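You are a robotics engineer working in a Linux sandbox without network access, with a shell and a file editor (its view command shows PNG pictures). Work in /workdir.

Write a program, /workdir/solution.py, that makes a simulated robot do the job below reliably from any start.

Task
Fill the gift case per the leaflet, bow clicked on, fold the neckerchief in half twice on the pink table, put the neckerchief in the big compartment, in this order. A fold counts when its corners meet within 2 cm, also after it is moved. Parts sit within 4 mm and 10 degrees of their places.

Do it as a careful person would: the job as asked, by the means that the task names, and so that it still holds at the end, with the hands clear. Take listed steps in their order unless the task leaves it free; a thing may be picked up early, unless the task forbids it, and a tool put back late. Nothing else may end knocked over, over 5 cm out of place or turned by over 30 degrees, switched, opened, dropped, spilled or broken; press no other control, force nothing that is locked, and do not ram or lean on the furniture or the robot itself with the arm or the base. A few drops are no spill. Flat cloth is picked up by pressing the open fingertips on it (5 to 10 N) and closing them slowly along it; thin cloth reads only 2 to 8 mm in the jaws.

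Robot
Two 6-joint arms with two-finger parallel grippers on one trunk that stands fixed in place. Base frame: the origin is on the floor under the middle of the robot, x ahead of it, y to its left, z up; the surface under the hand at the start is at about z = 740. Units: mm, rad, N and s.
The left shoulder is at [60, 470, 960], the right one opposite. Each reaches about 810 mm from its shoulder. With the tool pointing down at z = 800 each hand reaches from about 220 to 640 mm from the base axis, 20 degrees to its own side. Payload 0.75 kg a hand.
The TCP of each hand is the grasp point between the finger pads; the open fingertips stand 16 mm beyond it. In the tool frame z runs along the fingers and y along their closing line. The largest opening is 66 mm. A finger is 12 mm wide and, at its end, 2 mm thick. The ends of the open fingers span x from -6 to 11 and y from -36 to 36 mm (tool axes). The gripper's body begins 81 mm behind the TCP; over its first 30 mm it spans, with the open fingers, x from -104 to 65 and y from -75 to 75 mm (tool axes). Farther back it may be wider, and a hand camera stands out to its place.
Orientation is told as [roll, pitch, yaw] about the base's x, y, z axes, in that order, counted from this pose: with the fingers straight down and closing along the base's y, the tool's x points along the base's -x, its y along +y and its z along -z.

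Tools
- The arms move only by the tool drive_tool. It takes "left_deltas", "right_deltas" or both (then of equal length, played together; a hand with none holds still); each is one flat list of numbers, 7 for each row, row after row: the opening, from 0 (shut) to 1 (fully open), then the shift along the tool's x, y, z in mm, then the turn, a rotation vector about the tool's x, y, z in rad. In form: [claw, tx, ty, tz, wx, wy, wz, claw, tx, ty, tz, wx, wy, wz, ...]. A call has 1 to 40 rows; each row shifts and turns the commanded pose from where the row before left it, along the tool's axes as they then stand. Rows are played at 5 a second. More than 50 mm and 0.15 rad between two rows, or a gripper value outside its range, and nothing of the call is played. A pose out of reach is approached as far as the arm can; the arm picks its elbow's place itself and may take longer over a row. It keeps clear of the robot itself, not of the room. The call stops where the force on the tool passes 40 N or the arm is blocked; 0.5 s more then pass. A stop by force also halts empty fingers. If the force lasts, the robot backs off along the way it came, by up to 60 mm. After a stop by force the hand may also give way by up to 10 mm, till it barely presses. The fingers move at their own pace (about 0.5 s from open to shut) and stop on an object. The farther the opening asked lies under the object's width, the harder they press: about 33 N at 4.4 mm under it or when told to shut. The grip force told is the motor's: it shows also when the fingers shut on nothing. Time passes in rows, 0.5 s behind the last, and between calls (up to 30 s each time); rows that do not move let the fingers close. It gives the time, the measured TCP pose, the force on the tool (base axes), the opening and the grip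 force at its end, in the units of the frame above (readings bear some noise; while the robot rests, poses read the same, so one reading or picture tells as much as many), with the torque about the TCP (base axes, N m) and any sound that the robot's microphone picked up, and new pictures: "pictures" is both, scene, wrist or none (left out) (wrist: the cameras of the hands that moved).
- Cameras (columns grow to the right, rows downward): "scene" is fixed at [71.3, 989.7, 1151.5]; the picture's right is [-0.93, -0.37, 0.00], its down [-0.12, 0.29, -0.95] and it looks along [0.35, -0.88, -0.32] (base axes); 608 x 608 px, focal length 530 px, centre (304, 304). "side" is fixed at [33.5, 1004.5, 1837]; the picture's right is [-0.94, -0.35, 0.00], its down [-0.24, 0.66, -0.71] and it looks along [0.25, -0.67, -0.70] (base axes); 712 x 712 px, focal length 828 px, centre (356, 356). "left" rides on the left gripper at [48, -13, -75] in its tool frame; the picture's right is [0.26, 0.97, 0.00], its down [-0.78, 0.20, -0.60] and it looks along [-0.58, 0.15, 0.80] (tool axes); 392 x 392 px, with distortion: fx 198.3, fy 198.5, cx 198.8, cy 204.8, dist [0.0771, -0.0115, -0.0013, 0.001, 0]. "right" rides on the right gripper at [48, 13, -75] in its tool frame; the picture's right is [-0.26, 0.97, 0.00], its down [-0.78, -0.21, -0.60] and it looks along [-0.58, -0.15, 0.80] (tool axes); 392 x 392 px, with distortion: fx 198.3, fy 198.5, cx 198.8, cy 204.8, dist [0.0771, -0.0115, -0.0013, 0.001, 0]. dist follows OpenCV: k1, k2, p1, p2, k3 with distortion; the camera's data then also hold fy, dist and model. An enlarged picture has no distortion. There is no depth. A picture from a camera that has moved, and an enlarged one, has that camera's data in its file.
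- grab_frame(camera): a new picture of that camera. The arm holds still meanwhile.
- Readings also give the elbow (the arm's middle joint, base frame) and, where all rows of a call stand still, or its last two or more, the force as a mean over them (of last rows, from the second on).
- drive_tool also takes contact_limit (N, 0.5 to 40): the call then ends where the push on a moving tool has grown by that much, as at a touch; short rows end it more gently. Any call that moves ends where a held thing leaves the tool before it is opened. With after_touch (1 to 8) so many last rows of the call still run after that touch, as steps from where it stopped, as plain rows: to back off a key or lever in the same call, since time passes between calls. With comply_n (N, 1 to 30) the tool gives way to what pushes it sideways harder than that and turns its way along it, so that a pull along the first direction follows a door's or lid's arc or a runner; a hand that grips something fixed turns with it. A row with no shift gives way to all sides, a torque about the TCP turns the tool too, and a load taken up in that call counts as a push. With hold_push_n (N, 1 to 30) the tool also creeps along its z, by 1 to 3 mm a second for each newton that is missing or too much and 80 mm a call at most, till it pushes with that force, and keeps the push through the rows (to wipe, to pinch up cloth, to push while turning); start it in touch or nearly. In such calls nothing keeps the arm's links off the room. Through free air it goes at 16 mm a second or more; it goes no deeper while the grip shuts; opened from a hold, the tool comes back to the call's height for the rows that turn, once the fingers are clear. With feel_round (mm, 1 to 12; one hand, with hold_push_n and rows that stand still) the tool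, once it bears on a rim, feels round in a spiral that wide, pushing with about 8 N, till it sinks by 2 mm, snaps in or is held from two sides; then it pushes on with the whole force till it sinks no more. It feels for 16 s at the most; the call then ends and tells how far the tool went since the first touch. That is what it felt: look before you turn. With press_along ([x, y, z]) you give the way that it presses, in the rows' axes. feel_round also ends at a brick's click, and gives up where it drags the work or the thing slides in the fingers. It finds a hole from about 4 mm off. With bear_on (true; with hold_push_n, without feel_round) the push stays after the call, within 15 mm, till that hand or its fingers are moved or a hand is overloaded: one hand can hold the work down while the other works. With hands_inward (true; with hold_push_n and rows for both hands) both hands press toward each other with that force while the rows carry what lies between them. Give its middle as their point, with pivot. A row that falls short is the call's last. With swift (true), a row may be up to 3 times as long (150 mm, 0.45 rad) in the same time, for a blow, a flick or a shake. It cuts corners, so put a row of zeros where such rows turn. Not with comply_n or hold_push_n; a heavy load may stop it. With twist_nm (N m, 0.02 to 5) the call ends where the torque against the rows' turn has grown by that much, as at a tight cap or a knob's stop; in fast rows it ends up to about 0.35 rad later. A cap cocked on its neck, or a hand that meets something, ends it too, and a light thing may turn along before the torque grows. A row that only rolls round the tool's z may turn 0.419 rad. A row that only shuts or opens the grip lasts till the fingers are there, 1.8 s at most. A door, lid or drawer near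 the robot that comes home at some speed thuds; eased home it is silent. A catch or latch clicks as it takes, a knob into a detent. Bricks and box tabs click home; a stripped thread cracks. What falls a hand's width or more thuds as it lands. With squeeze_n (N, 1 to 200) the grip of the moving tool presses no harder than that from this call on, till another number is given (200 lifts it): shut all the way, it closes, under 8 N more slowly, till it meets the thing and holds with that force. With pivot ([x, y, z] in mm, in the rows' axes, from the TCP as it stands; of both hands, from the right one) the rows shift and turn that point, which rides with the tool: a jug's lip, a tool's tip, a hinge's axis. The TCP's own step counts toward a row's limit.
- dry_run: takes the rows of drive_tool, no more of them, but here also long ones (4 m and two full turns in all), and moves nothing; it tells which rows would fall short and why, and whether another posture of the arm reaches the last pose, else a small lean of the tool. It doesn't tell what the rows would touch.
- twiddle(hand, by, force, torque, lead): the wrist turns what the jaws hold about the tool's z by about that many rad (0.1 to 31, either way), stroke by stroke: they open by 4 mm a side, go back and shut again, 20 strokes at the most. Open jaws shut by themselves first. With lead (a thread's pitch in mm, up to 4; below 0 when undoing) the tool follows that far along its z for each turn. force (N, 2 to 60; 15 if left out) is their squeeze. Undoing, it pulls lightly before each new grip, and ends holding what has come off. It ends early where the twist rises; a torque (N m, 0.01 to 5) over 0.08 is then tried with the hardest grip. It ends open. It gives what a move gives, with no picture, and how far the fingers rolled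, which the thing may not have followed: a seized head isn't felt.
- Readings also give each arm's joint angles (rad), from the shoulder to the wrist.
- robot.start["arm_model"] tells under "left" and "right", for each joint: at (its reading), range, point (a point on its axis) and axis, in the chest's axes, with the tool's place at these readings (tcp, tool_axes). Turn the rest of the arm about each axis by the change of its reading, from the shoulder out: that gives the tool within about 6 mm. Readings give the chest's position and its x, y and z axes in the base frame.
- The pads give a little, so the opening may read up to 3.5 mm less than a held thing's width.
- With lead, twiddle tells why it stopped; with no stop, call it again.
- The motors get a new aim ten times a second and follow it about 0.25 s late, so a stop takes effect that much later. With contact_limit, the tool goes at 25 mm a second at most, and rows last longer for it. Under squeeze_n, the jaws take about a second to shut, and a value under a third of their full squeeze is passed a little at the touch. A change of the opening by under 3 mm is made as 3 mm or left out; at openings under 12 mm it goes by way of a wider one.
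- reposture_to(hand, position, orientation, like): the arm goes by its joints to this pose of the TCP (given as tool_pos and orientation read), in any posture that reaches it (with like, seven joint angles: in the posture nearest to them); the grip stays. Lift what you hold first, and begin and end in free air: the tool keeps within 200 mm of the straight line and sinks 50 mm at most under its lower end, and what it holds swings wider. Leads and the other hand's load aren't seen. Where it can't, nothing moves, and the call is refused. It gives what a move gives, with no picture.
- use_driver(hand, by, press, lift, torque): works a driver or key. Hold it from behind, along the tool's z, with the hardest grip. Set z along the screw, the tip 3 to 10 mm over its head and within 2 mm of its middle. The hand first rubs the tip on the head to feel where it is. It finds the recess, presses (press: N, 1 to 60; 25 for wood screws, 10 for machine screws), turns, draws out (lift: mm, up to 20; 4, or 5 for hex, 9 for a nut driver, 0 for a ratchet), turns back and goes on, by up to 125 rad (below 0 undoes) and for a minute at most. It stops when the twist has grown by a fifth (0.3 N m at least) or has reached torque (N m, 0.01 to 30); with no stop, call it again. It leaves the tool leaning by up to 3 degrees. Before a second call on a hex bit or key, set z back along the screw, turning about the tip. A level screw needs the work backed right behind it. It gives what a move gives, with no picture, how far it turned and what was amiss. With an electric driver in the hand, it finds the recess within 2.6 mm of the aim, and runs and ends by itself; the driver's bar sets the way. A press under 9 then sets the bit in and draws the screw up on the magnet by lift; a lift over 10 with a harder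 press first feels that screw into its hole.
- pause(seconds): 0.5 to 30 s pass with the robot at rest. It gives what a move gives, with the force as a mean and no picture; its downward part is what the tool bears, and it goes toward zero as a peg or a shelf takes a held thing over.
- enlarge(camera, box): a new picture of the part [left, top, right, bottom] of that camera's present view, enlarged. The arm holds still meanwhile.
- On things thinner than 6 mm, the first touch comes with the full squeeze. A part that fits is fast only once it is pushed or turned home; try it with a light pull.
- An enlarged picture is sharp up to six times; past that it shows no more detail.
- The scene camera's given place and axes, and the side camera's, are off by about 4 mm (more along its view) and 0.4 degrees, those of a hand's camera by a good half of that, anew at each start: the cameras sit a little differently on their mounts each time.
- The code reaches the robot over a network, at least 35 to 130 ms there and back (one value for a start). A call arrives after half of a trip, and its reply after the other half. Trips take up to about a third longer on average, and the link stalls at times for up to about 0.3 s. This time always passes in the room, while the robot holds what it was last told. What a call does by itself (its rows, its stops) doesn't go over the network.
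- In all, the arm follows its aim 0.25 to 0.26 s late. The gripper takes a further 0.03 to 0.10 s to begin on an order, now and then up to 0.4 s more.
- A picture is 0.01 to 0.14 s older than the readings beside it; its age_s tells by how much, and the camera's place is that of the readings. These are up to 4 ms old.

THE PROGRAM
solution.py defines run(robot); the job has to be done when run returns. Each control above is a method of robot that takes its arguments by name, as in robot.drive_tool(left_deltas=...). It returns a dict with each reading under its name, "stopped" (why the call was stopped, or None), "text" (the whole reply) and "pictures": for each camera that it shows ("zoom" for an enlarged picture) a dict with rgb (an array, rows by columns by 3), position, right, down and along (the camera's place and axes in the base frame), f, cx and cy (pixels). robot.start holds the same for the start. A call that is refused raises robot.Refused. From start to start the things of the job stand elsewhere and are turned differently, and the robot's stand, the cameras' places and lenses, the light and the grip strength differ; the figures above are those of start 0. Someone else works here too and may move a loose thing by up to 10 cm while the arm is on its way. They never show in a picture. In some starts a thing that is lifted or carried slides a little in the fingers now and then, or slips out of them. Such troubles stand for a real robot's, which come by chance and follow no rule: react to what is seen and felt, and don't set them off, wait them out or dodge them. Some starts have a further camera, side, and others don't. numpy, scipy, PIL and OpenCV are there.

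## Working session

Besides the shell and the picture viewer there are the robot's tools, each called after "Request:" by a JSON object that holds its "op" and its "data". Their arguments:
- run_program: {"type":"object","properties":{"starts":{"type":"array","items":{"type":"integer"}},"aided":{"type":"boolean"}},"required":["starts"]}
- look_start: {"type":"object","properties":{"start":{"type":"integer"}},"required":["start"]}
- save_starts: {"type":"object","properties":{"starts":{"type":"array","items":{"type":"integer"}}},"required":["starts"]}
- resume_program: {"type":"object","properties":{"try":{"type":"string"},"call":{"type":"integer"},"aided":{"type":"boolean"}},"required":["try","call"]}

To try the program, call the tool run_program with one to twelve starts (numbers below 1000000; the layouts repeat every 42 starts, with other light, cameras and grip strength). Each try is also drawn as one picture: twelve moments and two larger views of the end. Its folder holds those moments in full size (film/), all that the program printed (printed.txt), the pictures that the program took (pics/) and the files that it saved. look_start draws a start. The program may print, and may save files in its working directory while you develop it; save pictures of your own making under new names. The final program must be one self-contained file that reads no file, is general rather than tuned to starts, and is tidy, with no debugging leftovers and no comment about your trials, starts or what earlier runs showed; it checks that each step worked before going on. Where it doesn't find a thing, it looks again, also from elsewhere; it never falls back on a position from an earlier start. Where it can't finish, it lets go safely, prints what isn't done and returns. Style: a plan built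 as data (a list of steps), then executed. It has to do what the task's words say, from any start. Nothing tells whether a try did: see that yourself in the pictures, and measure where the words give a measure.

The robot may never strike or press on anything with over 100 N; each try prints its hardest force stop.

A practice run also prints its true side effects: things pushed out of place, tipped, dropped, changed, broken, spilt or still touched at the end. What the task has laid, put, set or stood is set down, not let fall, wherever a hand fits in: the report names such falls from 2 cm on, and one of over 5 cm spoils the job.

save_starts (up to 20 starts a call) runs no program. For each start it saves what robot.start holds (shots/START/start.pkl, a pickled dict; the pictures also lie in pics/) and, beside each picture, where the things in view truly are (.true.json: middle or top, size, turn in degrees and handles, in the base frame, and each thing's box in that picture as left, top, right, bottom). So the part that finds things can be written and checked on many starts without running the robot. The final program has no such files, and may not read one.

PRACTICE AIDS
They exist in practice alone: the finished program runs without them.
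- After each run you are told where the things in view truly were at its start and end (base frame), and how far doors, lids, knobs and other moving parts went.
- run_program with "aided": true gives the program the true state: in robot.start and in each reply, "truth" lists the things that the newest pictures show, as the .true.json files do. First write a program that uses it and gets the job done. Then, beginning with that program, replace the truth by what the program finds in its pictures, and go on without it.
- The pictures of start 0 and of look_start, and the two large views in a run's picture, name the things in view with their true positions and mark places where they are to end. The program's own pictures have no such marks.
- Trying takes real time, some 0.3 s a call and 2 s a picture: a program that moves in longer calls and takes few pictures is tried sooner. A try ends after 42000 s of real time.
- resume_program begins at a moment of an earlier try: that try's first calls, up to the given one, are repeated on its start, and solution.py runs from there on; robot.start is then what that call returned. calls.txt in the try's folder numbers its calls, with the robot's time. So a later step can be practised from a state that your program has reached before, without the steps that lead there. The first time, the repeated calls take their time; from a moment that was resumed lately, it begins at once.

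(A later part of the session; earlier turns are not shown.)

```bash
cd /workdir; cat src/s2_shapes.py src/s3_belief.py src/s4_vision.py
```

```text
# ---------------------------------------------------------------------------------------------
# What things look like
# ---------------------------------------------------------------------------------------------

# Mean and spread of (red over green, blue over green, brightness), as logarithms, in a picture
# that is balanced on the table top.
TABLE_RGB = np.array([195.0, 152.0, 143.0])
COLOURS = {
    "table": ((0.23, -0.055, -0.08), (0.04, 0.035, 0.2)),
    "wood": ((0.28, -0.19, -1.0), (0.075, 0.05, 0.27)),
    "cream": ((0.055, -0.125, 0.15), (0.035, 0.04, 0.2)),
    "gold": ((0.29, -0.7, -0.55), (0.08, 0.14, 0.35)),
    "rack": ((0.04, -0.01, -0.72), (0.06, 0.035, 0.35)),
    "ply": ((0.24, -0.34, -0.4), (0.05, 0.055, 0.4)),
    "card": ((0.085, -0.1, -0.2), (0.05, 0.04, 0.3)),
    "black": ((0.09, -0.06, -1.28), (0.06, 0.04, 0.25)),
    "green": ((-0.22, -0.28, -0.6), (0.16, 0.08, 0.3)),
    "blue": ((-0.04, 0.32, -0.75), (0.14, 0.14, 0.3)),
    "rose": ((0.9, 0.25, -0.62), (0.2, 0.09, 0.25)),
    "amber": ((0.47, -0.92, -0.7), (0.1, 0.22, 0.25)),
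    "red": ((1.08, 0.1, -0.95), (0.28, 0.08, 0.35)),
    "paper": ((0.05, -0.07, 0.18), (0.04, 0.045, 0.2)),
    "purple": ((0.31, 0.32, -0.2), (0.09, 0.2, 0.25)),
}
PALE = {"cream", "card", "paper"}


def block(xs, ys, zs):
    return np.array(list(itertools.product(xs, ys, zs)), float)


def wall(xs, ys, height, radius):
    """A block whose top and upright edges are rounded."""
    points = []
    for rise, swing in itertools.product(np.radians([0, 30, 60, 90]), np.radians([0, 45, 90])):
        dx, dy, dz = radius * (1 - np.array([np.cos(rise) * np.cos(swing), np.cos(rise) * np.sin(swing),
                                             np.sin(rise)]))
        points.append(block((xs[0] + dx, xs[1] - dx), (ys[0] + dy, ys[1] - dy), (0, height - dz)))
    return np.vstack(points)


def turned(profile, centre=(0, 0), sides=20):
    """A round solid from (radius, height) pairs."""
    angles = np.arange(sides) * 2 * np.pi / sides
    return np.array([(centre[0] + r * np.cos(a), centre[1] + r * np.sin(a), z) for r, z in profile for a in angles])


class Shape:
    """A union of convex solids, each given as (corner points, colour name or None)."""

    def __init__(self, solids):
        self.points = np.vstack([points for points, _ in solids])
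        self.colours = np.array([colour or "" for _, colour in solids], "U8")
        self.low, self.high = self.points.min(0), self.points.max(0)
        self.middle, self.radius = (self.low + self.high) / 2, norm(self.high - self.low) / 2
        planes, edges, self.first_planes, first_point = [], [], [], 0
        for solid, (points, _) in enumerate(solids):
            hull = ConvexHull(points)
            _, firsts, faces = np.unique(hull.equations.round(5) + 0.0, axis=0, return_index=True,
                                         return_inverse=True)
            faces = faces.ravel() + len(planes)
            self.first_planes.append(len(planes))
            planes += list(hull.equations[firsts])
            for (face, corner), other in np.ndenumerate(hull.neighbors):
                if faces[face] < faces[other]:
                    ends = np.delete(hull.simplices[face], corner) + first_point
                    edges.append([*ends, faces[face], faces[other], solid])
            first_point += len(points)
        self.planes, self.edges = np.array(planes), np.array(edges)

    def distances(self, points):
        """From each point to each solid; negative inside, too small off its corners."""
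        return np.maximum.reduceat(points @ self.planes[:, :3].T + self.planes[:, 3], self.first_planes, 1)

    def cast(self, origin, rays):
        """How far each ray goes till it meets a solid, and which one that is."""
        slopes = rays @ self.planes[:, :3].T + 1e-12
        reach = -(self.planes[:, :3] @ origin + self.planes[:, 3]) / slopes
        enter = np.maximum.reduceat(np.where(slopes < 0, reach, -np.inf), self.first_planes, 1)
        leave = np.minimum.reduceat(np.where(slopes > 0, reach, np.inf), self.first_planes, 1)
        enter[(enter >= leave) | (enter <= 0)] = np.inf
        return enter.min(1), enter.argmin(1)


def centred(x, y, z):
    return block((-x / 2, x / 2), (-y / 2, y / 2), (-z / 2, z / 2))


def bottle(liquid, cap):
    return Shape([(turned([(19, -45), (19, 12.5), (12, 20)]), liquid),
                  (turned([(12.4, 20), (12.4, 42.5), (11.7, 44.3), (10, 45)]), cap)])


def petal(profile, width, eighths):
    """A flat solid from (radius, height) pairs, turned by so many eighths of a circle."""
    return apply(yawed(eighths * np.pi / 4), [(r, y, z) for r, z in profile for y in (-width / 2, width / 2)])


def fingers(opening):
    """Both fingers in the tool frame."""
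    blade = np.vstack([block((-0.65, 9.7), (0, 0.25), (16,)), block((20.1,), (3.7, 22.5), (-35,)),
                       block((-25.9,), (7, 11), (-55,))])
    knuckle = np.vstack([block((21.4 + 7.1 * np.cos(a),), (9.6, 25), (-48.8 + 7.1 * np.sin(a),))
                         for a in np.radians([-10, 20, 50, 80, 110, 150, 200])])
    root = np.vstack([block((28.2,), (9.1, 26), (-49.8,)), block((-29,), (6, 25), (-55, -70)),
                      block((23,), (9.1, 27), (-70,))])
    return Shape([((points + (0, opening / 2, 0)) * (1, side, 1), colour) for side in (1, -1)
                  for points, colour in ((blade, "black"), (knuckle, "black"), (root, None))])


# The case's frame lies on the table under its middle; x points to the wall with pin and clip.
FLOOR, RIM, PIN_X, CLIP_Y = 6.0, 36.0, 138.6, -60.0
CASE = Shape([(block((-135, 135), (-100, 100), (0, FLOOR)), "cream"),
              (wall((-142, -135), (-107, 107), RIM, 2.5), "wood"), (wall((135, 142), (-107, 107), RIM, 2.5), "wood"),
              (wall((-142, 142), (-107, -100), RIM, 2.5), "wood"), (wall((-142, 142), (100, 107), RIM, 2.5), "wood"),
              (turned([(2.5, RIM), (2.5, 43), (1.5, 44)], (PIN_X, 0), 12), "gold"),
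              (block((135, 142), (-89, -31), (RIM, 50)), "gold")]
             + [(block((-135, -131), (y + 2.4 * s, y + 5.4 * s), (FLOOR, 34)), "wood")
                for y in (-50, 0, 50) for s in (1, -1)]
             + [(block((-79 + 2.9 * s, -79 + 5.9 * s), (96 * end, 100 * end), (FLOOR, 34)), "wood")
                for end in (1, -1) for s in (1, -1)])
LONG_RACK = Shape([(block((-110, 110), (-18, 18), (0, 18)), "rack")])
SHORT_RACK = Shape([(block((-34, 34), (-66, 66), (0, 18)), "rack")])
LEAFLET = Shape([(np.vstack([block((0, 5), (-210, 210), (0,)), block((122, 127), (-210, 210), (265,))]), "paper"),
                 (np.vstack([block((8, 193), (-170, 170), (0,)), block((118,), (-170, 170), (230,))]), None)])
TABLE = Shape([(block((205, 955), (-900, 900), (TABLE_Z - 40, TABLE_Z)), "table")])
STAND = Shape([(block((-300, 160), (-700, 700), (760, 840)), None)])

# Each loose part's frame lies in its middle.
LONG_DIVIDER = Shape([(centred(199, 5, 38), "ply")]
                     + [(block((x - 5.4, x + 5.4), (2.5 * face, 6.5 * face), (-19, 9)), "wood")
                        for x in (-50, 0, 50) for face in (1, -1)])
SHORT_DIVIDER = Shape([(centred(53, 4, 38), "ply")])
CLOTH, HALF_CLOTH, QUARTER_CLOTH = (Shape([(block((-x, x), (-y, y), (0, z)), "purple")])
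                                    for x, y, z in ((170, 170, 1.1), (170, 85, 2.2), (85, 85, 4.4)))
CARD = Shape([(centred(50, 2, 42), "card")])
BOW = Shape([(turned([(8.1, -12), (8.1, 0)]), "red")]
            + [(petal([(3, 1.5), (12.5, -1.9), (16.5, -0.4), (19.2, 2.6), (17.8, 5), (13.4, 4.7)], 8.2, k), "red")
               for k in range(8)]
            + [(petal([(3, 0), (14.4, 0.4), (15.4, 9.6), (13.9, 13), (7.8, 14.8), (0, 9.8)], 0.6, k + 0.5), "red")
               for k in range(8)])

# The arm's bulk, by the link that carries it.
ARM_SHAPES = {1: Shape([(block((-35, 35), (-50, 50), (-120, 80)), None), (block((-20, 20), (-25, 25), (0, 300)), None)]),
              3: Shape([(block((-28, 28), (-48, 48), (-25, 110)), None), (block((-24, 24), (-30, 30), (110, 315)), None)]),
              5: Shape([(block((-33, 33), (-80, 80), (-102, -70)), None), (block((-28, 28), (-32, 32), (-205, -102)), None),
                        (block((-118, -25), (-26, 26), (-148, -97)), None), (block((49, 70), (-25, 25), (-102, -76)), None)])}


# ---------------------------------------------------------------------------------------------
# Where things are: one Kalman filter over all poses and all errors of the arms and cameras
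# ---------------------------------------------------------------------------------------------

def on_table(shift, turn):
    """The spread of a pose that can only slide and turn on a level surface."""
    return shift, shift, 0, 0, 0, turn


def twists(axes, origins):
    """Motions (velocity at the base origin, spin) for turns about the given lines."""
    return np.c_[np.cross(origins, axes), axes].T


def free_twists(axes, origin):
    return np.c_[np.r_[axes, np.zeros((3, 3))], twists(axes.T, origin)]


class Belief:
    def __init__(self):
        self.mean, self.cov = np.zeros(0), np.zeros((0, 0))

    def add(self, spread):
        slots = np.arange(len(spread)) + len(self.mean)
        self.mean, self.cov = np.pad(self.mean, (0, len(spread))), np.pad(self.cov, (0, len(spread)))
        self.loosen(slots, spread)
        return slots

    def clone(self, slots):
        order = np.r_[np.arange(len(self.mean)), slots]
        self.mean, self.cov = self.mean[order], self.cov[np.ix_(order, order)]
        return np.arange(len(order) - len(slots), len(order))

    def loosen(self, slots, spread):
        self.cov[slots, slots] += np.square(spread)

    def measure(self, slopes, surprise, noise):
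        gain = self.cov @ slopes / (slopes @ self.cov @ slopes + noise ** 2)
        self.mean, self.cov = self.mean + gain * surprise, self.cov - np.outer(gain, slopes @ self.cov)

    def fade(self, slots, spread, keep=0.0):
        """Keeps only a share of what is known about these slots."""
        self.mean[slots] *= keep
        self.cov[slots] *= keep
        self.cov[:, slots] *= keep
        self.loosen(slots, np.array(spread) * np.sqrt(1 - keep ** 2))


class Node:
    """An uncertain pose, relative to a parent or to the base."""

    def __init__(self, belief, parent, anchor, spread, shape=None, name=""):
        self.belief, self.parent, self.anchor, self.shape, self.name = belief, parent, anchor, shape, name
        self.slots = belief.add(spread)

    def put(self, parent, anchor, spread):
        self.parent, self.anchor = parent, anchor
        self.belief.fade(self.slots, spread)

    def loosen(self, spread):
        self.belief.loosen(self.slots, spread)

    def local(self):
        change = self.belief.mean[self.slots]
        return frame(self.anchor[:3, 3] + change[:3], change[3:]) @ frame(-self.anchor[:3, 3]) @ self.anchor

    def pose(self):
        return self.parent.pose() @ self.local() if self.parent else self.local()

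    def motions(self):
        """How the pose moves with each number of the belief."""
        motions = self.parent.motions() if self.parent else np.zeros((6, len(self.belief.mean)))
        axes = self.parent.pose()[:3, :3] if self.parent else np.eye(3)
        motions[:, self.slots] = free_twists(axes, self.pose()[:3, 3])
        return motions


class Tool:
    """Where a hand truly is: its joint readings, corrected for their offsets and a displaced mount."""
    WOBBLE = (0.5, 0.5, 0.4, 0.0025, 0.0025, 0.002)

    def __init__(self, belief, side):
        self.belief, self.side = belief, side
        self.offsets = belief.add([0.03, 0.025, 0.025, 0.04, 0.04, 0.04])
        self.mount = Node(belief, None, frame(SHOULDERS[side]), (9, 9, 5, 0.008, 0.008, 0))
        self.wobble = belief.add(self.WOBBLE)
        self.joints, self.opening = np.zeros(6), FULL_OPENING

    def read(self, reply):
        pose = frame(reply[self.side + "_tool_pos"],
                     Rotation.from_euler("xyz", reply[self.side + "_orientation"]).as_rotvec()) @ TOOL_DOWN
        joints = joints_for(self.side, pose)
        self.belief.fade(self.wobble, self.WOBBLE, 0.8 * np.exp(-norm(joints - self.joints) / 0.7))
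        self.joints, self.opening = joints, reply[self.side + "_opening"]

    def errors(self):
        """The corrections at the arm's foot, in its joints and at its tip."""
        mean = self.belief.mean
        return (self.mount.local() @ frame(-SHOULDERS[self.side]), mean[self.offsets],
                frame(*mean[self.wobble].reshape(2, 3)))

    def frames(self):
        foot, offsets, tip = self.errors()
        frames = [foot @ f for f in link_frames(self.side, self.joints + offsets)]
        return frames[:-1] + [frames[-1] @ tip]

    def pose(self):
        return self.frames()[-1]

    def motions(self):
        frames, motions = self.frames(), self.mount.motions()
        motions[:, self.offsets] = twists(*joint_axes(frames))
        motions[:, self.wobble] = free_twists(frames[-1][:3, :3], frames[-1][:3, 3])
        return motions

    def feel_height(self, point, surprise):
        """Takes in that this point of the hand is so much higher than was believed."""
        self.belief.measure(np.r_[UP, np.cross(point, UP)] @ self.motions(), surprise, 0.7)

    def readings_at(self, pose):
        """What the joints read when the hand truly is at pose."""
        foot, offsets, tip = self.errors()
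        return joints_for(self.side, inv(foot) @ pose @ inv(tip)) - offsets


# ---------------------------------------------------------------------------------------------
# Pictures
# ---------------------------------------------------------------------------------------------

def sample(image, pixels):
    return cv2.remap(image, pixels.astype(np.float32), None, cv2.INTER_LINEAR, borderMode=cv2.BORDER_REPLICATE)


def tint(rgb):
    logs = np.log((rgb + 20) / np.float32(TABLE_RGB.mean() + 20))
    return np.stack([logs[..., 0] - logs[..., 1], logs[..., 2] - logs[..., 1], logs.mean(-1)], -1)


def likeness(tints, colour):
    mean, spread = np.array(COLOURS[colour], np.float32)
    red, blue, light = ((tints[..., k] - mean[k]) / spread[k] for k in range(3))
    if colour in ("table", "cream"):  # these often lie in shadow
        light = np.maximum(light, 0.55 * light)
    return np.square(np.square(6 / (6 + red * red + blue * blue + light * light)))


class View:
    """A picture, balanced on the table's colour, with the camera that took it."""
    STRANGE = 0.0002  # the likeness of any pixel to colours that are not listed

    def __init__(self, picture, camera, balance=1.0, arms=()):
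        self.camera, self.pose, self.arms = camera, camera.pose(), list(arms)
        self.rgb = cv2.GaussianBlur((np.asarray(picture["rgb"]) * balance).astype(np.float32), (0, 0), 0.7)
        self.size = np.array(self.rgb.shape[1::-1])
        self.focal = np.array([picture["f"], picture.get("fy", picture["f"])])
        self.centre = np.array([picture["cx"], picture["cy"]]) - 0.5
< truncated lines 308-343 >
...st=""):
        """The chance that these pixels have the colour rather than the other one, or any other."""
        if (colour, against) not in self.masks:
            own = likeness(self.tints, colour)
            if against:
                total = own + likeness(self.tints, against)
            else:
                total = self.likeness_to_any - sum(likeness(self.tints, name) for name in PALE - {colour} if colour in PALE)
            self.masks[colour, against] = np.uint8(255 * own / (total + self.STRANGE))
        return sample(self.masks[colour, against], pixels) / np.float32(255)


def cast(view, scene, pixels):
    """For each pixel: distance, index in the scene, solid and colour of what should be seen there."""
    rays, eye = view.rays(pixels), view.pose[:3, 3]
    depth, colour = np.full(len(rays), np.inf), np.full(len(rays), "", "U8")
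    index, solid = np.full((2, len(rays)), -1)
    for k, (shape, pose) in enumerate(scene):
        near = np.flatnonzero(norm(np.cross(rays, apply(pose, shape.middle) - eye), axis=1) < shape.radius)
        if len(near):
            reach, hit = shape.cast(apply(inv(pose), eye), rays[near] @ pose[:3, :3])
            closer = reach < depth[near]
            near, hit = near[closer], hit[closer]
            depth[near], index[near], solid[near], colour[near] = reach[closer], k, hit, shape.colours[hit]
    return depth, index, solid, colour


class Outline:
    """Points on the visible outline of a shape, with the colours expected on both sides."""

    def __init__(self, view, shape, pose, others, count=300):
        self.view = view
        eye = view.pose[:3, 3]
        facing = shape.planes[:, :3] @ apply(inv(pose), eye) + shape.planes[:, 3] > 0
        edges = shape.edges[facing[shape.edges[:, 2]] != facing[shape.edges[:, 3]]]
        starts, ends = apply(pose, shape.points[edges[:, 0]]), apply(pose, shape.points[edges[:, 1]])
        lengths = np.r_[0, np.cumsum(norm(ends - starts, axis=1))]
        along = np.interp((np.arange(4000) + 0.5) / 4000 * lengths[-1], lengths, np.arange(len(lengths)))
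        edge = along.astype(int)
        points = starts[edge] + (ends - starts)[edge] * (along - edge)[:, None]
        pixels = view.project(points)
        tangents = view.project(points + unit(ends - starts)[edge] * lengths[-1] / 4000) - pixels
        run = np.cumsum(norm(tangents, axis=1) * view.shows(pixels, 5))
        keep = np.flatnonzero(np.diff(run // max(2.5, run[-1] / count), prepend=0))
        self.points, self.pixels, self.normals = points[keep], pixels[keep], unit(tangents[keep] @ [[0, 1], [-1, 0]])
        self.pairs, self.trust = [], np.zeros(0)
        if len(keep):
            self.keep_visible(edges[edge[keep], 4], [(shape, pose)] + others)

    def keep_visible(self, solids, scene):
        view = self.view
        sides = np.r_[self.pixels - 1.2 * self.normals, self.pixels + 1.2 * self.normals]
        depth, index, solid, colour = (a.reshape(2, -1) for a in cast(view, scene, sides))
        own = (index == 0) & (solid == solids)
        flip = own[1]
        self.normals[flip] *= -1
        depth[:, flip], colour[:, flip] = depth[::-1, flip], colour[::-1, flip]
        distance = norm(self.points - view.pose[:3, 3], axis=1)
        keep = ((own[0] != own[1]) & (colour[0] != colour[1]) & (colour[0] != "")
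                & (depth[1] > distance * (1 - 8 / view.focal[0]) - 3))
        self.points, self.pixels, self.normals = self.points[keep], self.pixels[keep], self.normals[keep]
        inner, outer = colour[:, keep]
        self.pairs = [(pair, (inner == pair[0]) & (outer == pair[1])) for pair in sorted(set(zip(inner, outer)))]
        self.trust = np.where(outer == "", 0.3, 1.0)
        self.scale = view.focal[0] / distance[keep]
        self.beyond = 3.0 * self.scale[:, None] * self.normals
        if len(self):
            self.beyond[cast(view, scene, self.pixels + 1.4 * self.beyond)[3] != outer] = 0

    def __len__(self):
        return len(self.points)

    def telling(self):
        """How much this view can tell about the shape, from 0 to 1."""
        return min(1.0, self.trust.sum() / 50)

    def contrast(self, pixels, gap):
        """How well the colours on both sides of trial places (point, trial, 2) fit, from 0 to 1."""
        fit = np.zeros(pixels.shape[:2])
        for pair, chosen in self.pairs:
            places, step = pixels[chosen], gap * self.normals[chosen, None]
            outside = self.view.chance(places + step, *pair)
            if pair == ("wood", "table"):  # a glint on the rim looks like a strip of the table
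                outside = np.maximum(outside, self.view.chance(places + step + self.beyond[chosen, None], *pair))
            fit[chosen] = self.view.chance(places - step, *pair) * (1 - outside)
        return fit

    def match(self, reach):
        """For each point, the offset of the best edge along its normal, and how good that is."""
        steps = np.arange(-reach - 2, reach + 3)
        pixels = self.pixels[:, None] + steps[:, None] * self.normals[:, None]
        across = (self.normals @ [[0, 1], [-1, 0]])[:, None]
        profile = sum(sample(self.view.rgb, pixels + k * across) for k in (-1, 0, 1)) / 3
        slope = norm(profile[:, 2:] - profile[:, :-2], axis=2) / 2
        before, here, after = slope[:, :-2], slope[:, 1:-1], slope[:, 2:]
        contrast = np.maximum(self.contrast(pixels[:, 2:-2], 2.2), 0.1)
        quality = ((here >= before) & (here > after)) * np.clip(here / 6, 0, 1) * contrast
        offsets = steps[2:-2] + np.clip((before - after) / np.minimum(before - 2 * here + after, -1e-6) / 2, -1, 1)
        best = (quality * here ** 0.3 * np.exp(-0.5 * (offsets / reach) ** 2)).argmax(1)
        rows = np.arange(len(self))
        return offsets[rows, best], quality[rows, best]

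    def flows(self):
        """How each point moves in the picture for a motion of the shape: (point, 2, 6)."""
        slopes = np.stack([self.view.project(self.points + 0.01 * axis) - self.pixels for axis in np.eye(3)], -1) * 100
        return np.concatenate([slopes, np.cross(self.points[:, None], slopes)], -1)


def search(outlines, flows, dice):
    """The mix of the flows (for each outline: point, 2, mode), each of unit spread, that fits best."""
    slopes = [np.einsum("pi,pim->pm", outline.normals, flow) for outline, flow in zip(outlines, flows)]
    weights = unit(np.array([outline.telling() + 1e-6 for outline in outlines])) ** 2
    squares, modes = np.linalg.eigh(sum(slope.T @ slope / len(slope) for slope in slopes))
    modes = modes[:, squares > 1.5][:, -8:]
    count = modes.shape[1]
    mean, root, best = np.zeros(count), np.eye(count) * 1.2, np.zeros((1, count))
    for _ in range(7 if squares[-1] > 4 else 0):
        trials = np.r_[best[:1], mean + dice.standard_normal((300, count)) @ root.T]
        blurs = [norm(slope @ modes @ root) / np.sqrt(len(slope)) for slope in slopes]
        scores = -0.006 * np.square(trials).sum(1)
        for outline, flow, blur, weight in zip(outlines, flows, blurs, weights):
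            pixels = outline.pixels[:, None] + (flow @ modes @ trials.T).transpose(0, 2, 1)
            contrast = outline.contrast(pixels, 2.2) + outline.contrast(pixels, max(2.2, 0.5 * blur))
            scores += weight * outline.trust @ contrast / outline.trust.sum()
        best = trials[np.argsort(-scores)[:25]]
        mean, root = best[:8].mean(0), np.linalg.cholesky(np.cov(best.T) * 1.2 + 1e-6 * np.eye(count))
        if max(blurs) < 1.5:
            break
    return modes @ best[0]


def refine(outlines, flows, now, reach):
    """Moves the outlines onto edges within reach: (mix of the flows, information, share of each that fits)."""
    matches, change = [outline.match(reach) for outline in outlines], now
    for scale in (reach, reach / 2, reach / 3, reach / 3):
        information, pull, shares = np.eye(len(now)), 0.0, []
        for outline, flow, (offsets, quality) in zip(outlines, flows, matches):
            slopes, noise = np.einsum("pi,pim->pm", outline.normals, flow), np.hypot(0.55, 0.25 * outline.scale)
            misses = offsets - slopes @ (change - now)
            confirmed = np.where(quality > 0.25, abs(misses) < 2.5 * noise, 0.5 * (quality > 0.05) * (abs(misses) < noise))
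            shares.append(outline.trust @ confirmed / outline.trust.sum())
            weights = quality * outline.trust / (1 + (misses / np.maximum(scale, noise)) ** 2) ** 2
            weights /= noise ** 2 * max(1.0, outline.trust.sum() / 40)
            information = information + slopes.T @ (weights[:, None] * slopes)
            pull = pull + slopes.T @ (weights * (offsets + slopes @ now))
        change = np.linalg.solve(information, pull)
    return change, information, np.array(shares)


UNSEEN = 0.36  # the share that is credited to an outline which no view shows


def fit(views, node, scene, dice, need):
    """Fits the node's outline to all views at once; gives the share of it that they confirm.

    The belief takes the result over if that is as much as needed.
    """
    belief, share = node.belief, UNSEEN
    prior, certainty = belief.mean, 0.0
    for reach in (0, 6, 3, 2):
        outlines = []
        for view in views:
            view.pose = view.camera.pose()
            others = scene + [entry for entry in view.arms if entry[0] is not node.shape]
            outlines.append(Outline(view, node.shape, node.pose(), others, 400 if reach else 130))
        outlines = [outline for outline in outlines if len(outline) >= 8]
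        if not outlines:
            share = 0.0 if reach else UNSEEN
            break
        views = [outline.view for outline in outlines]
        effect = np.vstack([node.motions() - view.camera.motions() for view in views])
        values, vectors = np.linalg.eigh(effect @ belief.cov @ effect.T)
        spreads = np.sqrt(np.maximum(values, 0) + 1e-10)
        effect = vectors.T @ effect / spreads[:, None]
        gain = belief.cov @ effect.T
        flows = [outline.flows() @ root for outline, root in zip(outlines, np.split(vectors * spreads, len(views)))]
        if reach:
            change, information, shares = refine(outlines, flows, effect @ (belief.mean - prior), reach)
            certainty = gain @ (np.eye(len(change)) - inv(information)) @ gain.T
            weights = [outline.telling() for outline in outlines] * (0.4 + shares)
            share = (weights @ shares + 0.25 * UNSEEN) / (weights.sum() + 0.25)
        else:
            change = search(outlines, flows, dice)
        belief.mean = prior + gain @ change
    else:  # DEV
        [trace(o.view, node, o, s) for o, s in zip(outlines, shares)]  # DEV
    belief.mean, belief.cov = (belief.mean, belief.cov - certainty) if share >= need else (prior, belief.cov)
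    for view in views:
        view.pose = view.camera.pose()
    return share


class TableMap:
    """Colours seen over the table, layer by layer, as several views agree on them."""
    CELL = 4.0
    XS, YS = np.arange(150, 950, CELL), np.arange(-850, 850, CELL)

    def __init__(self, views, known=()):
        self.views, self.layers = views, {}
        self.depths = [np.minimum(cast(view, view.arms + [(STAND, np.eye(4)), *known], view.grid(100))[0], 1e4)
                       for view in views]
        patches = cv2.findContours(cv2.erode(np.uint8(self.layer("table", 1) > 0.3), np.ones((7, 7))),
                                   cv2.RETR_EXTERNAL, cv2.CHAIN_APPROX_SIMPLE)[0]
        patches = [patch for patch in patches if cv2.contourArea(patch) > 300]
        self.top = np.full((len(self.XS), len(self.YS)), not patches, np.uint8)
        if patches:
            cv2.fillConvexPoly(self.top, cv2.convexHull(np.vstack(patches)), 1)
        self.top &= np.any([norm(self.grid(0) - shoulder, axis=2) < 850 for shoulder in SHOULDERS.values()], 0)

    def grid(self, height):
        return np.stack(np.meshgrid(self.XS, self.YS, [TABLE_Z + height], indexing="ij"), -1)[:, :, 0]

    def layer(self, colour, height):
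        if height not in self.layers:
            seen, total, grid = dict.fromkeys(COLOURS, 0), 0.6, self.grid(height)
            for view, depth in zip(self.views, self.depths):
                at, distance = np.float32(view.project(grid)), norm(grid - view.pose[:3, 3], axis=2)
                free = cv2.erode(depth.reshape(100, 100).astype(np.float32), np.ones((3, 3)))
                sharpness = np.float32(np.minimum(1, 2.5 * view.focal[0] / distance) ** 2)
                weight = view.shows(at) * (sample(free, at / view.size * 100 - 0.5) > distance) * sharpness
                seen, total = {name: seen[name] + view.chance(at, name) * weight for name in seen}, total + weight
            seen["rack"] += seen["ply"]  # it is partly hidden by the dividers that stand in it
            self.layers[height] = {name: seen[name] / total for name in seen}
        return self.layers[height][colour]

    def find(self, shape, colours, stances, count=4):
        """The likeliest poses of a shape as (score, pose); stances are its poses over the origin."""
        found = []
        half = int(shape.radius / self.CELL) + 5
        steps = np.arange(-half, half + 1) * self.CELL
        for stance, yaws in stances:
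            top = apply(stance, shape.points)[:, 2].max()
            slices = []
            for height in [h for h in (1, 14, 30, 54, 120, 200) if h < top]:
                grid = np.stack(np.meshgrid(steps, steps, [height], indexing="ij"), -1).reshape(-1, 3)
                distances = shape.distances(apply(inv(stance), grid))
                for colour in colours:
                    distance = distances[:, shape.colours == colour].min(1).reshape(len(steps), -1)
                    inside, around = distance < 1, (distance > 6) & (distance < 20)
                    if inside.any():
                        kernel = inside / inside.sum() - 0.7 * around / around.sum()
                        slices.append((self.layer(colour, height), kernel.astype(np.float32)))
            for yaw in yaws:
                spin = cv2.getRotationMatrix2D((half, half), np.degrees(yaw), 1)
                scores = sum(cv2.filter2D(layer, -1, cv2.warpAffine(kernel, spin, kernel.shape),
                                          borderType=cv2.BORDER_CONSTANT) for layer, kernel in slices)
                scores *= self.top / len(slices)
                for _ in range(count):
                    i, j = np.unravel_index(scores.argmax(), scores.shape)
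                    found.append((scores[i, j], frame((self.XS[i], self.YS[j], TABLE_Z), (0, 0, yaw)) @ stance))
                    scores[max(i - 6, 0):i + 7, max(j - 6, 0):j + 7] = -1
        best = []
        for score, pose in sorted(found, key=lambda entry: -entry[0]):
            if all(norm(pose[:3, 3] - other[:3, 3]) > 25 or pose[2, :3] @ other[2, :3] < 0.9 for _, other in best):
                best.append((score, pose))
        return best[:count]
```

```bash
cd /workdir; cat src/s8_parts.py src/s9_assembly.py
```

```text
# ---------------------------------------------------------------------------------------------
# The parts and how they are found
# ---------------------------------------------------------------------------------------------

QUARTER = np.pi / 2


def spins(count, span=2 * np.pi):
    return np.arange(count) * span / count


class Kind:
    """A sort of part.  It is held across its y axis, with the fingertips at one of the grips (x, z)."""

    def __init__(self, name, shape, colour, symmetry, width, grips, squeeze, rocking=0.002):
        self.name, self.shape, self.colour, self.symmetry = name, shape, colour, symmetry
        self.width, self.grips, self.squeeze = width, grips, squeeze
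        self.slip = np.array([1, 0.05 + 5 * rocking, 1, rocking, 0.025 + rocking, rocking])
        self.standing = frame((0, 0, -shape.low[2])), spins(36 // symmetry, 2 * np.pi / symmetry)
        self.lying = frame((0, 0, -shape.low[1]), (QUARTER, 0, 0)), spins(36)


LONG = Kind("long divider", LONG_DIVIDER, "ply", 2, 5, [(22, 2)], 30)
SHORT = Kind("short divider", SHORT_DIVIDER, "ply", 2, 4, [(0, 2)], 30)
GREETING = Kind("greeting card", CARD, "card", 2, 2, [(0, 3)], 30)
SOAP = Kind("soap box", Shape([(centred(38, 38, 78), "green")]), "green", 4, 38, [(0, 15)], 12)
INCENSE = Kind("incense box", Shape([(centred(38, 38, 78), "blue")]), "blue", 4, 38, [(0, 15)], 12)
ROSE = Kind("rose water bottle", bottle("rose", "gold"), "rose", 24, 24.8, [(0, 25)], 25)
AMBER = Kind("amber oil bottle", bottle("amber", "black"), "amber", 24, 24.8, [(0, 25)], 25)
RIBBON = Kind("red bow", BOW, "red", 8, 38, [(0, -5)], 25, rocking=0.04)


# Fingertip places (ahead of the case, aside from it, height) and turns of the hand.
LOOKOUTS = ((-50, 40, 930, -0.2), (-120, -10, 865, -1.5), (40, 210, 980, -1.6), (50, 420, 990, -1.5),
            (-130, 250, 920, -1.0), (-60, 260, 980, 0.4))


def look_round(world, arm):
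    """Views of this arm's half of the table; the case and the fingers in them calibrate the arm."""
    sign, case, views = np.sign(SHOULDERS[arm.side][1]), world.case.pose(), []
    make_way(world, arm)
    arm.grip = FULL_OPENING
    for x, y, z, yaw in LOOKOUTS:
        travel(world, arm, within_reach(arm, hand_at((case[0, 3] + x, case[1, 3] + sign * y, z), sign * yaw)))
        view = world.picture(arm.side)
        world.track(world.case, [view], np.zeros(6))
        world.fit([view], arm.hand)
        views.append(view.keep())
    return views


def find_case(world):
    views = [world.first_views[name] for name in world.fixed_cameras + list(world.arms)]
    world.case = world.add("gift case", CASE)
    facing_leaflet = [(np.eye(4), np.radians(np.arange(-80, 81, 10)))]
    for _ in range(2):
        candidates = TableMap(views).find(CASE, ["cream", "wood"], facing_leaflet, 2)
        if world.identify(world.case, views[:-2], candidates * 3, on_table(20, 0.12)):
            return
        for arm in world.arms.values():
            park(world, arm)
        views = [world.picture(name) for name in world.fixed_cameras + list(world.arms)]
    raise Trouble("the gift case is not to be seen")


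def free_slots(world, part):
    """The rack slots that the part can stand in, as (rack, pose in it)."""
    row = (-54, -18, 18, 54)
    shape, offsets = {LONG: (LONG_RACK, [0]), SHORT: (SHORT_RACK, row), GREETING: (SHORT_RACK, row)}.get(part.kind, (0, ()))
    taken = [other.pose() for other in world.parts if other is not part and other in world.things]
    slots = [(rack, frame((0, y, FLOOR - part.shape.low[2]))) for rack in world.racks if rack.shape is shape for y in offsets]
    return [(rack, pose) for rack, pose in slots if all(norm((rack.pose() @ pose - other)[:3, 3]) > 15 for other in taken)]


def colour_share(world, views, part, pose):
    """How much of the part's colour shows where it would be seen at that pose."""
    seen = []
    for view in views:
        outline = Outline(view, part.shape, pose, world.scene(part) + view.arms, 60)
        if len(outline):
            inside = outline.pixels - 1.8 * outline.normals
            seen += list(view.chance(inside[None], part.kind.colour, "table")[0])
    return np.sum(seen) / (len(seen) + 10)


def find_part(world, part, table):
    """Searches the racks and the whole table top."""
    kind = part.kind
    taken = [other.pose()[:3, 3] for other in world.parts if other is not part and other in world.things]
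    racked = [rack.pose() @ pose for rack, pose in free_slots(world, part)]
    racked = [(colour_share(world, table.views, part, pose) - 0.2, pose) for pose in racked]
    if racked and world.identify(part, table.views, [max(racked, key=lambda entry: entry[0])], on_table(1, 0.01)):
        return True
    loose = [(score, pose) for score, pose in table.find(kind.shape, [kind.colour], [kind.standing])
             if all(norm(pose[:2, 3] - place[:2]) > 20 for place in taken)]
    if kind.symmetry in (4, 8):
        loose += [(score, pose @ yawed(np.pi / kind.symmetry)) for score, pose in loose[:1]]
    return world.identify(part, table.views, loose, on_table(5, 1.2 / kind.symmetry if kind.symmetry > 2 else 0.08))


def survey(world):
    for arm in world.arms.values():
        arm.resync()
    find_case(world)
    views = [world.first_views[name] for name in world.fixed_cameras]
    for side in ("right", "left"):
        views += look_round(world, world.arms[side])
    views[:len(world.fixed_cameras)] = [world.picture(name) for name in world.fixed_cameras]
    take_stock(world, views)


def search_for_parts(world):
    """Looks round again for the parts that have gone missing."""
    for side in ("left", "right"):
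        missing = [part for part in world.parts if part not in world.things]
        if missing:
            views = look_round(world, world.arms[side]) + [world.picture(name) for name in world.fixed_cameras]
            table = TableMap(views, world.scene()[2:])
            for part in missing:
                find_part(world, part, table)


def take_stock(world, views):
    table = TableMap(views, world.scene()[2:])
    for name, shape, colour, yaws, spread in (("leaflet", LEAFLET, "paper", np.radians(np.arange(-40, 41, 8)), 15),
                                              ("long rack", LONG_RACK, "rack", spins(18, np.pi), 6),
                                              ("short rack", SHORT_RACK, "rack", spins(18, np.pi), 6),
                                              ("neckerchief", CLOTH, "purple", spins(15, QUARTER), 8)):
        node = world.add(name, shape)
        if not world.identify(node, views, table.find(shape, [colour], [(np.eye(4), yaws)]), on_table(spread, 0.08)):
            note("MISSING", name)  # DEV
            continue
        if colour == "rack":
            world.racks.append(node)
        table = TableMap(views, world.scene()[2:])
        node.loosen(on_table(0.5, 0.003))
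    for kind in (SOAP, INCENSE, ROSE, AMBER, RIBBON, SHORT, SHORT, SHORT, GREETING, LONG):
        part = world.add(kind.name, kind.shape)
        part.kind, part.place = kind, None
        world.parts.append(part)
        find_part(world, part, table)
    compare(world)  # DEV


# ---------------------------------------------------------------------------------------------
# Filling the case
# ---------------------------------------------------------------------------------------------

class Place:
    """Where a part belongs in the case, or rests in another holder.

    The way in leads through the given offsets from there, with the hand stirring by so many mm
    along x and y.
    """

    def __init__(self, middle, yaw, way, stir=(0, 0), clicks=False, holder=None):
        self.local, self.way = frame(middle, (0, 0, yaw)), np.array(way, float)
        self.stir, self.clicks, self.holder, self.height = stir, clicks, holder, way[0][2] + 5

    def pose(self, world, offset=(0, 0, 0)):
        return (self.holder or world.case).pose() @ frame(offset) @ self.local

    def offsets(self):
        pace = 0.5 if any(self.stir) else 4.0
        steps = np.vstack([np.linspace(a, b, int((a - b)[2] / pace) + 2)[1:] for a, b in zip(self.way, self.way[1:])])
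        angles = np.arange(len(steps) - 2)
        steps[:-2, :2] += np.c_[np.cos(angles), np.sin(angles)] * self.stir
        return steps


def strain(arm, pose, lift):
    """How awkward a pose is for the arm; infinite if it, or the pose so much higher, is out of reach."""
    lean = np.arccos(np.clip(-pose[2, 2], -1, 1))
    if lean > 1.25:
        return np.inf
    joints = arm.tool.readings_at(pose)
    margin = min((joints - JOINT_MIN).min(), (JOINT_MAX - joints).min())
    if margin < 0.04 or not arm.reaches(raised(pose, lift)):
        return np.inf
    return lean + 0.05 / margin + 0.08 * abs(joints[5]) + 0.1 * abs(joints[3])


def best_turn(room, kind, pose, grasp, opening, lift):
    """Of the tool poses that the part's symmetry allows for a grasp: (cost, pose) of the best."""
    options = [pose @ yawed(angle) @ grasp for angle in spins(kind.symmetry)]
    best = np.inf, None
    for cost, option in sorted(((strain(room.arm, o, lift), o) for o in options), key=lambda entry: entry[0]):
        if cost >= best[0]:
            break
        gap = min(room.gap(apply(option, finger_points(opening)), 15), room.arm_gap(option) - 6)
        if gap > 1 and cost + 2 / gap < best[0]:
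            best = cost + 2 / gap, option
    return best


def plan_grasp(world, part, start, goal, lift):
    """The best (cost, arm, tool pose) to take a part at start so that it can be set down at goal."""
    kind, best = part.kind, (np.inf, None, None)
    for arm in world.arms.values():
        room = Room(world, arm, [part], parked=True)
        for (x, z), tilt in itertools.product(kind.grips, np.radians(sorted(range(-150, 151, 5), key=abs))):
            grasp = frame((x, 0, z), (0, tilt, 0)) @ TOOL_DOWN @ frame(-FINGERTIP)
            leans = [np.arccos(np.clip(-(pose @ grasp)[2, 2], -1, 1)) for pose in (start, goal) if pose[2, 2] > 0.9]
            if sum(leans) < best[0]:
                setting = best_turn(room, kind, goal, grasp, kind.width + 8, lift)[0]
                if setting < best[0]:
                    taking, pose = best_turn(room, kind, start, grasp, kind.width + 18, 25)
                    if setting + taking < best[0]:
                        best = setting + taking, arm, pose
    return best


def around(node, margin):
    low, high = node.shape.low - margin, node.shape.high + margin
    return apply(node.pose(), block(*zip(low, high)))


def sight_landmarks(world, arm, views):
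    """Brings the case, and with it the arm's calibration, up to date."""
    world.track(world.case, views, on_table(0.8, 0.006))
    for node in world.racks + [part for part in world.parts if part.place and part.kind in (LONG, SHORT)]:
        world.fit(views, node, 0.55)
    if not arm.held:
        world.fit([view for view in views if view.camera.name == arm.side], arm.hand, 0.55)


def check_loose_parts(world, views):
    """Finds those parts again that have been moved."""
    gone = [part for part in world.parts if part in world.things and not part.parent
            and world.fit(views, part, np.inf) < UNSEEN - 0.05]
    if gone:
        note("GONE", [part.name for part in gone])  # DEV
        world.things = [node for node in world.things if node not in gone]
        table = TableMap(views, world.scene()[2:])
        for part in gone:
            find_part(world, part, table)


def take(world, part, goal, lift):
    """Picks the part up so that it can be set down at the goal; gives the arm that holds it."""
    kind = part.kind
    cost, arm, pose = plan_grasp(world, part, part.pose(), goal, lift)
    if arm is None:
        raise Trouble("no way to grasp it")
    note("take", part.name, arm.side, cost, np.degrees(joints_for(arm.side, pose)), np.degrees(np.arccos(-pose[2, 2])))  # DEV
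    grasp = inv(part.pose()) @ pose
    make_way(world, arm)
    arm.grip = kind.width + 18
    above = apply(part.pose(), part.shape.points)[:, 2].max() + 14 - apply(pose, FINGERTIP)[2]
    travel(world, arm, within_reach(arm, raised(pose, TABLE_Z + 135 - pose[2, 3])))
    views = world.pictures(arm)
    sight_landmarks(world, arm, views)
    check_loose_parts(world, views)
    if part not in world.things or norm((part.pose() @ grasp - pose)[:3, 3]) > 8:
        raise Trouble("it has been moved")
    travel(world, arm, within_reach(arm, raised(pose, above)))
    views = world.pictures(arm, around(part, 25))
    sight_landmarks(world, arm, views)
    if not world.track(part, views, on_table(2, 0.05)):
        world.things.remove(part)
        raise Trouble("it is not where it was")
    compare(world, [part.name])  # DEV
    if norm(turn_of(inv(pose) @ part.pose() @ grasp)) > 0.2 or norm((part.pose() @ grasp - pose)[:3, 3]) > 10:
        raise Trouble("it has been moved")
    pose = part.pose() @ grasp
    arm.settle(raised(pose, above - 9), 1.6)
    arm.settle(pose, 1.5, height=1.5)
    arm.set_grip(0, squeeze_n=kind.squeeze)
    note("gripped", arm.tool.opening)  # DEV
    if abs(arm.tool.opening - kind.width + 1) > 4.5 or arm.tool.opening < 0.3:
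        raise Trouble("the fingers missed it")
    held = inv(grasp)
    held[[0, 2], 3] = (inv(arm.pose()) @ part.pose())[[0, 2], 3]
    part.put(arm.tool, held, kind.slip + (0.5, 0.25, 0.5, 0.013, 0.015, 0.013))
    part.place = None
    arm.held = part
    arm.move(raised(arm.pose(), 20))
    return arm


def sight_held(world, arm, place):
    """Measures the held part and its place together."""
    part = arm.held
    views = world.pictures(arm, np.r_[around(part, 5), apply(place.pose(world), centred(70, 70, 30))])
    sight_landmarks(world, arm, views)
    if arm.tool.opening < 0.3 or not world.track(part, views, part.kind.slip):
        raise Trouble("it is not in the hand")
    note("held", world.belief.mean[part.slots] * [1, 1, 1, 57, 57, 57])  # DEV
    compare(world, [part.name])  # DEV


def misfit(world, part, place):
    """How far the part is off its place: (shift in the place's axes, angle)."""
    pose = inv(place.pose(world)) @ part.pose()
    turns = spins(120 if part.kind.symmetry > 8 else part.kind.symmetry)
    return pose[:3, 3], min(norm(turn_of(yawed(angle) @ pose)) for angle in turns)


def insert(world, arm, place):
    """One try at leading the held part into its place; tells whether it is in."""
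    part, kind = arm.held, arm.held.kind
    pose = best_turn(Room(world, arm), kind, place.pose(world), inv(part.local()), kind.width + 8, place.height)[1]
    if pose is None:
        raise Trouble("its place is out of reach")
    spin = inv(place.pose(world)) @ pose @ part.local()

    def tool_at(*offset):
        return place.pose(world, offset) @ spin @ inv(part.local())

    def height():
        return misfit(world, part, place)[0][2]

    travel(world, arm, within_reach(arm, tool_at(0, 0, place.height + 6)))
    sight_held(world, arm, place)
    arm.settle(tool_at(*place.way[0]), point=part.local()[:3, 3])
    arm.heard = ""
    arm.follow([arm.tool.readings_at(tool_at(*offset)) for offset in place.offsets()])
    note("entered", (arm.pose() - tool_at(*place.way[-1]))[:3, 3], arm.force)  # DEV
    entered = height() < place.way[-1, 2] + 4.5
    if entered:
        sight_held(world, arm, place)
        shift, angle = misfit(world, part, place)
        note("misfit", shift, np.degrees(angle))  # DEV
        if any(place.stir):
            entered = norm(shift[:2]) < 3 and shift[2] < place.way[-1, 2] + 5 and angle * part.shape.radius < 4
        else:
            arm.settle(tool_at(0, 0, 3), 1.0, part.local()[:3, 3])
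    if entered:
        arm.move(tool_at(0, 0, -1.5), step=4)
        note("down", (arm.pose() - tool_at(0, 0, 0))[:3, 3], arm.force, arm.heard)  # DEV
        entered = height() < 4
    if place.clicks:
        for force in (10, 16, 22, 28, 34):
            if entered and not arm.heard:
                arm.push(-force * UP)
                note("push", force, height(), arm.force, arm.heard)  # DEV
        entered = bool(arm.heard)
        arm.move(raised(arm.pose(), 0.5))
    if not entered:
        note("RETRY", part.name)  # DEV
        arm.move(within_reach(arm, raised(arm.pose(), place.height - height())), step=5)
    return entered


def withdraw(arm, opening, height):
    """Opens the fingers and draws them straight up, till their tips are at that height."""
    arm.set_grip(min(opening, FULL_OPENING))
    arm.move(within_reach(arm, raised(arm.pose(), max(0, height - apply(arm.pose(), FINGER_POINTS)[:, 2].min()))))


def seat(world, arm, place):
    """Sets the held part into the place, lets go and measures where it has ended."""
    part, spread = arm.held, (1.5, 1.5, 1.5, 0.02, 0.02, 0.02)
    if not any(insert(world, arm, place) for _ in range(5)):
        raise Trouble("it does not go in")
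    part.put(None, part.pose(), spread)
    arm.held = None
    withdraw(arm, part.kind.width + 9, around(part, 0)[:, 2].max() + 15)
    views = world.pictures(arm, around(part, 30))
    sight_landmarks(world, arm, views)
    if not place.holder:
        part.put(world.case, inv(world.case.pose()) @ part.pose(), np.zeros(6))
    seen = world.track(part, views, spread)
    shift, angle = misfit(world, part, place)
    note("SEATED", part.name[:5], seen, shift, np.degrees(angle), "true", true_misfit(part, place))  # DEV
    if not seen:
        world.things.remove(part)
    elif not place.holder and norm(shift) < 3.3 and angle < 0.13:
        part.place = place


def resting_places(world, arm):
    """Free rack slots and spots on the table where the held part could be set down."""
    part, room = arm.held, Room(world, arm, parked=True)
    for rack, pose in free_slots(world, part):
        yield Place(pose[:3, 3], 0, [(0, 0, 16), (0, 0, 5)], (1.5, 1.5), holder=rack)
    ground = world.add("table", None)
    circle = turned([(r, TABLE_Z + 14) for r in np.arange(0, part.shape.high[0] + 60, 15)])
    spots = block(np.arange(290, 560, 20), world.case.pose()[1, 3] + np.arange(-300, 460, 20), [0])
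    for spot in sorted(spots, key=lambda spot: abs(norm((spot - SHOULDERS[arm.side])[:2]) - 430)):
        if room.gap(circle + spot) > 10:
            for yaw in spins(8, np.pi):
                yield Place(spot + (TABLE_Z - part.shape.low[2]) * UP, yaw, [(0, 0, 16), (0, 0, 9)], holder=ground)


def let_go(world):
    """Sets down what the hands hold, and takes them clear."""
    for arm in world.arms.values():
        part = arm.held
        if part and arm.tool.opening < max(0.3, part.kind.width - 6):
            world.things.remove(part)
            part = arm.held = None
        if part:
            room = Room(world, arm)
            for place in resting_places(world, arm):
                if best_turn(room, part.kind, place.pose(world), inv(part.local()), part.kind.width + 8, 30)[0] < 3:
                    seat(world, arm, place)
                    break
        elif arm.tip()[2] < TABLE_Z + 105:
            withdraw(arm, arm.tool.opening + 10, TABLE_Z + 110)


def fit_part(world, kind, place):
    """Fetches a part of that kind and sets it into the place."""
    holder = next((arm for arm in world.arms.values() if arm.held), None)
    parts = [part for part in world.parts if part.kind is kind and not part.place]
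    if not any(part in world.things for part in parts):
        search_for_parts(world)
    parts = [part for part in parts if part in world.things]
    if not parts:
        raise Trouble("it is not to be seen")
    part = holder.held if holder else min(parts, key=lambda part: norm(misfit(world, part, place)[0]))
    seat(world, holder or take(world, part, place.pose(world), place.height), place)
    if not part.place:
        raise Trouble("it does not sit right")


def draw_case_near(world):
    """Where the clip is at the very end of the arm's reach, pulls the case up to 3 cm nearer."""
    card, case = next(part for part in world.parts if part.kind is GREETING), world.case.pose()
    arm = min(world.arms.values(), key=lambda a: norm(card.pose()[:3, 3] - SHOULDERS[a.side]))
    excess = norm((apply(case, (PIN_X, CLIP_Y, 0)) - arm.tool.mount.pose()[:3, 3])[:2]) - 655
    handle = np.array([-112, 103.5 * np.sign(SHOULDERS[arm.side][1]), 0])
    room, hull = Room(world, arm, [world.case], parked=True), surface_points(CASE, 15) + (0, 0, 10)
    pulls = [unit(handle) * length for length in (30, 24, 18, 12) if length < excess]
    pulls = [pull for pull in pulls if room.gap(apply(case, hull + pull)) > 7]
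    grasp = hand_at(handle + (0, 0, 22), 0)
    if not pulls or not arm.reaches(case @ grasp) or room.gap(apply(case @ grasp, finger_points(24))) < 4:
        return
    make_way(world, arm)
    arm.grip = 24
    travel(world, arm, raised(case @ grasp, 30))
    arm.settle(raised(case @ grasp, 20), 2.0)
    arm.move(case @ grasp)
    arm.set_grip(0, squeeze_n=30)
    arm.move(case @ frame(pulls[0]) @ inv(case) @ arm.pose(), step=4)
    world.case.anchor = world.case.anchor @ frame(pulls[0])
    arm.set_grip(18)
    arm.move(raised(arm.pose(), 60))
    world.track(world.case, world.pictures(arm, around(world.case, 20)), on_table(4, 0.03))
    note("PULLED", inv(case) @ world.case.pose()[:, 3], true_misfit(card, PLAN[-1][2][1]))  # DEV
```

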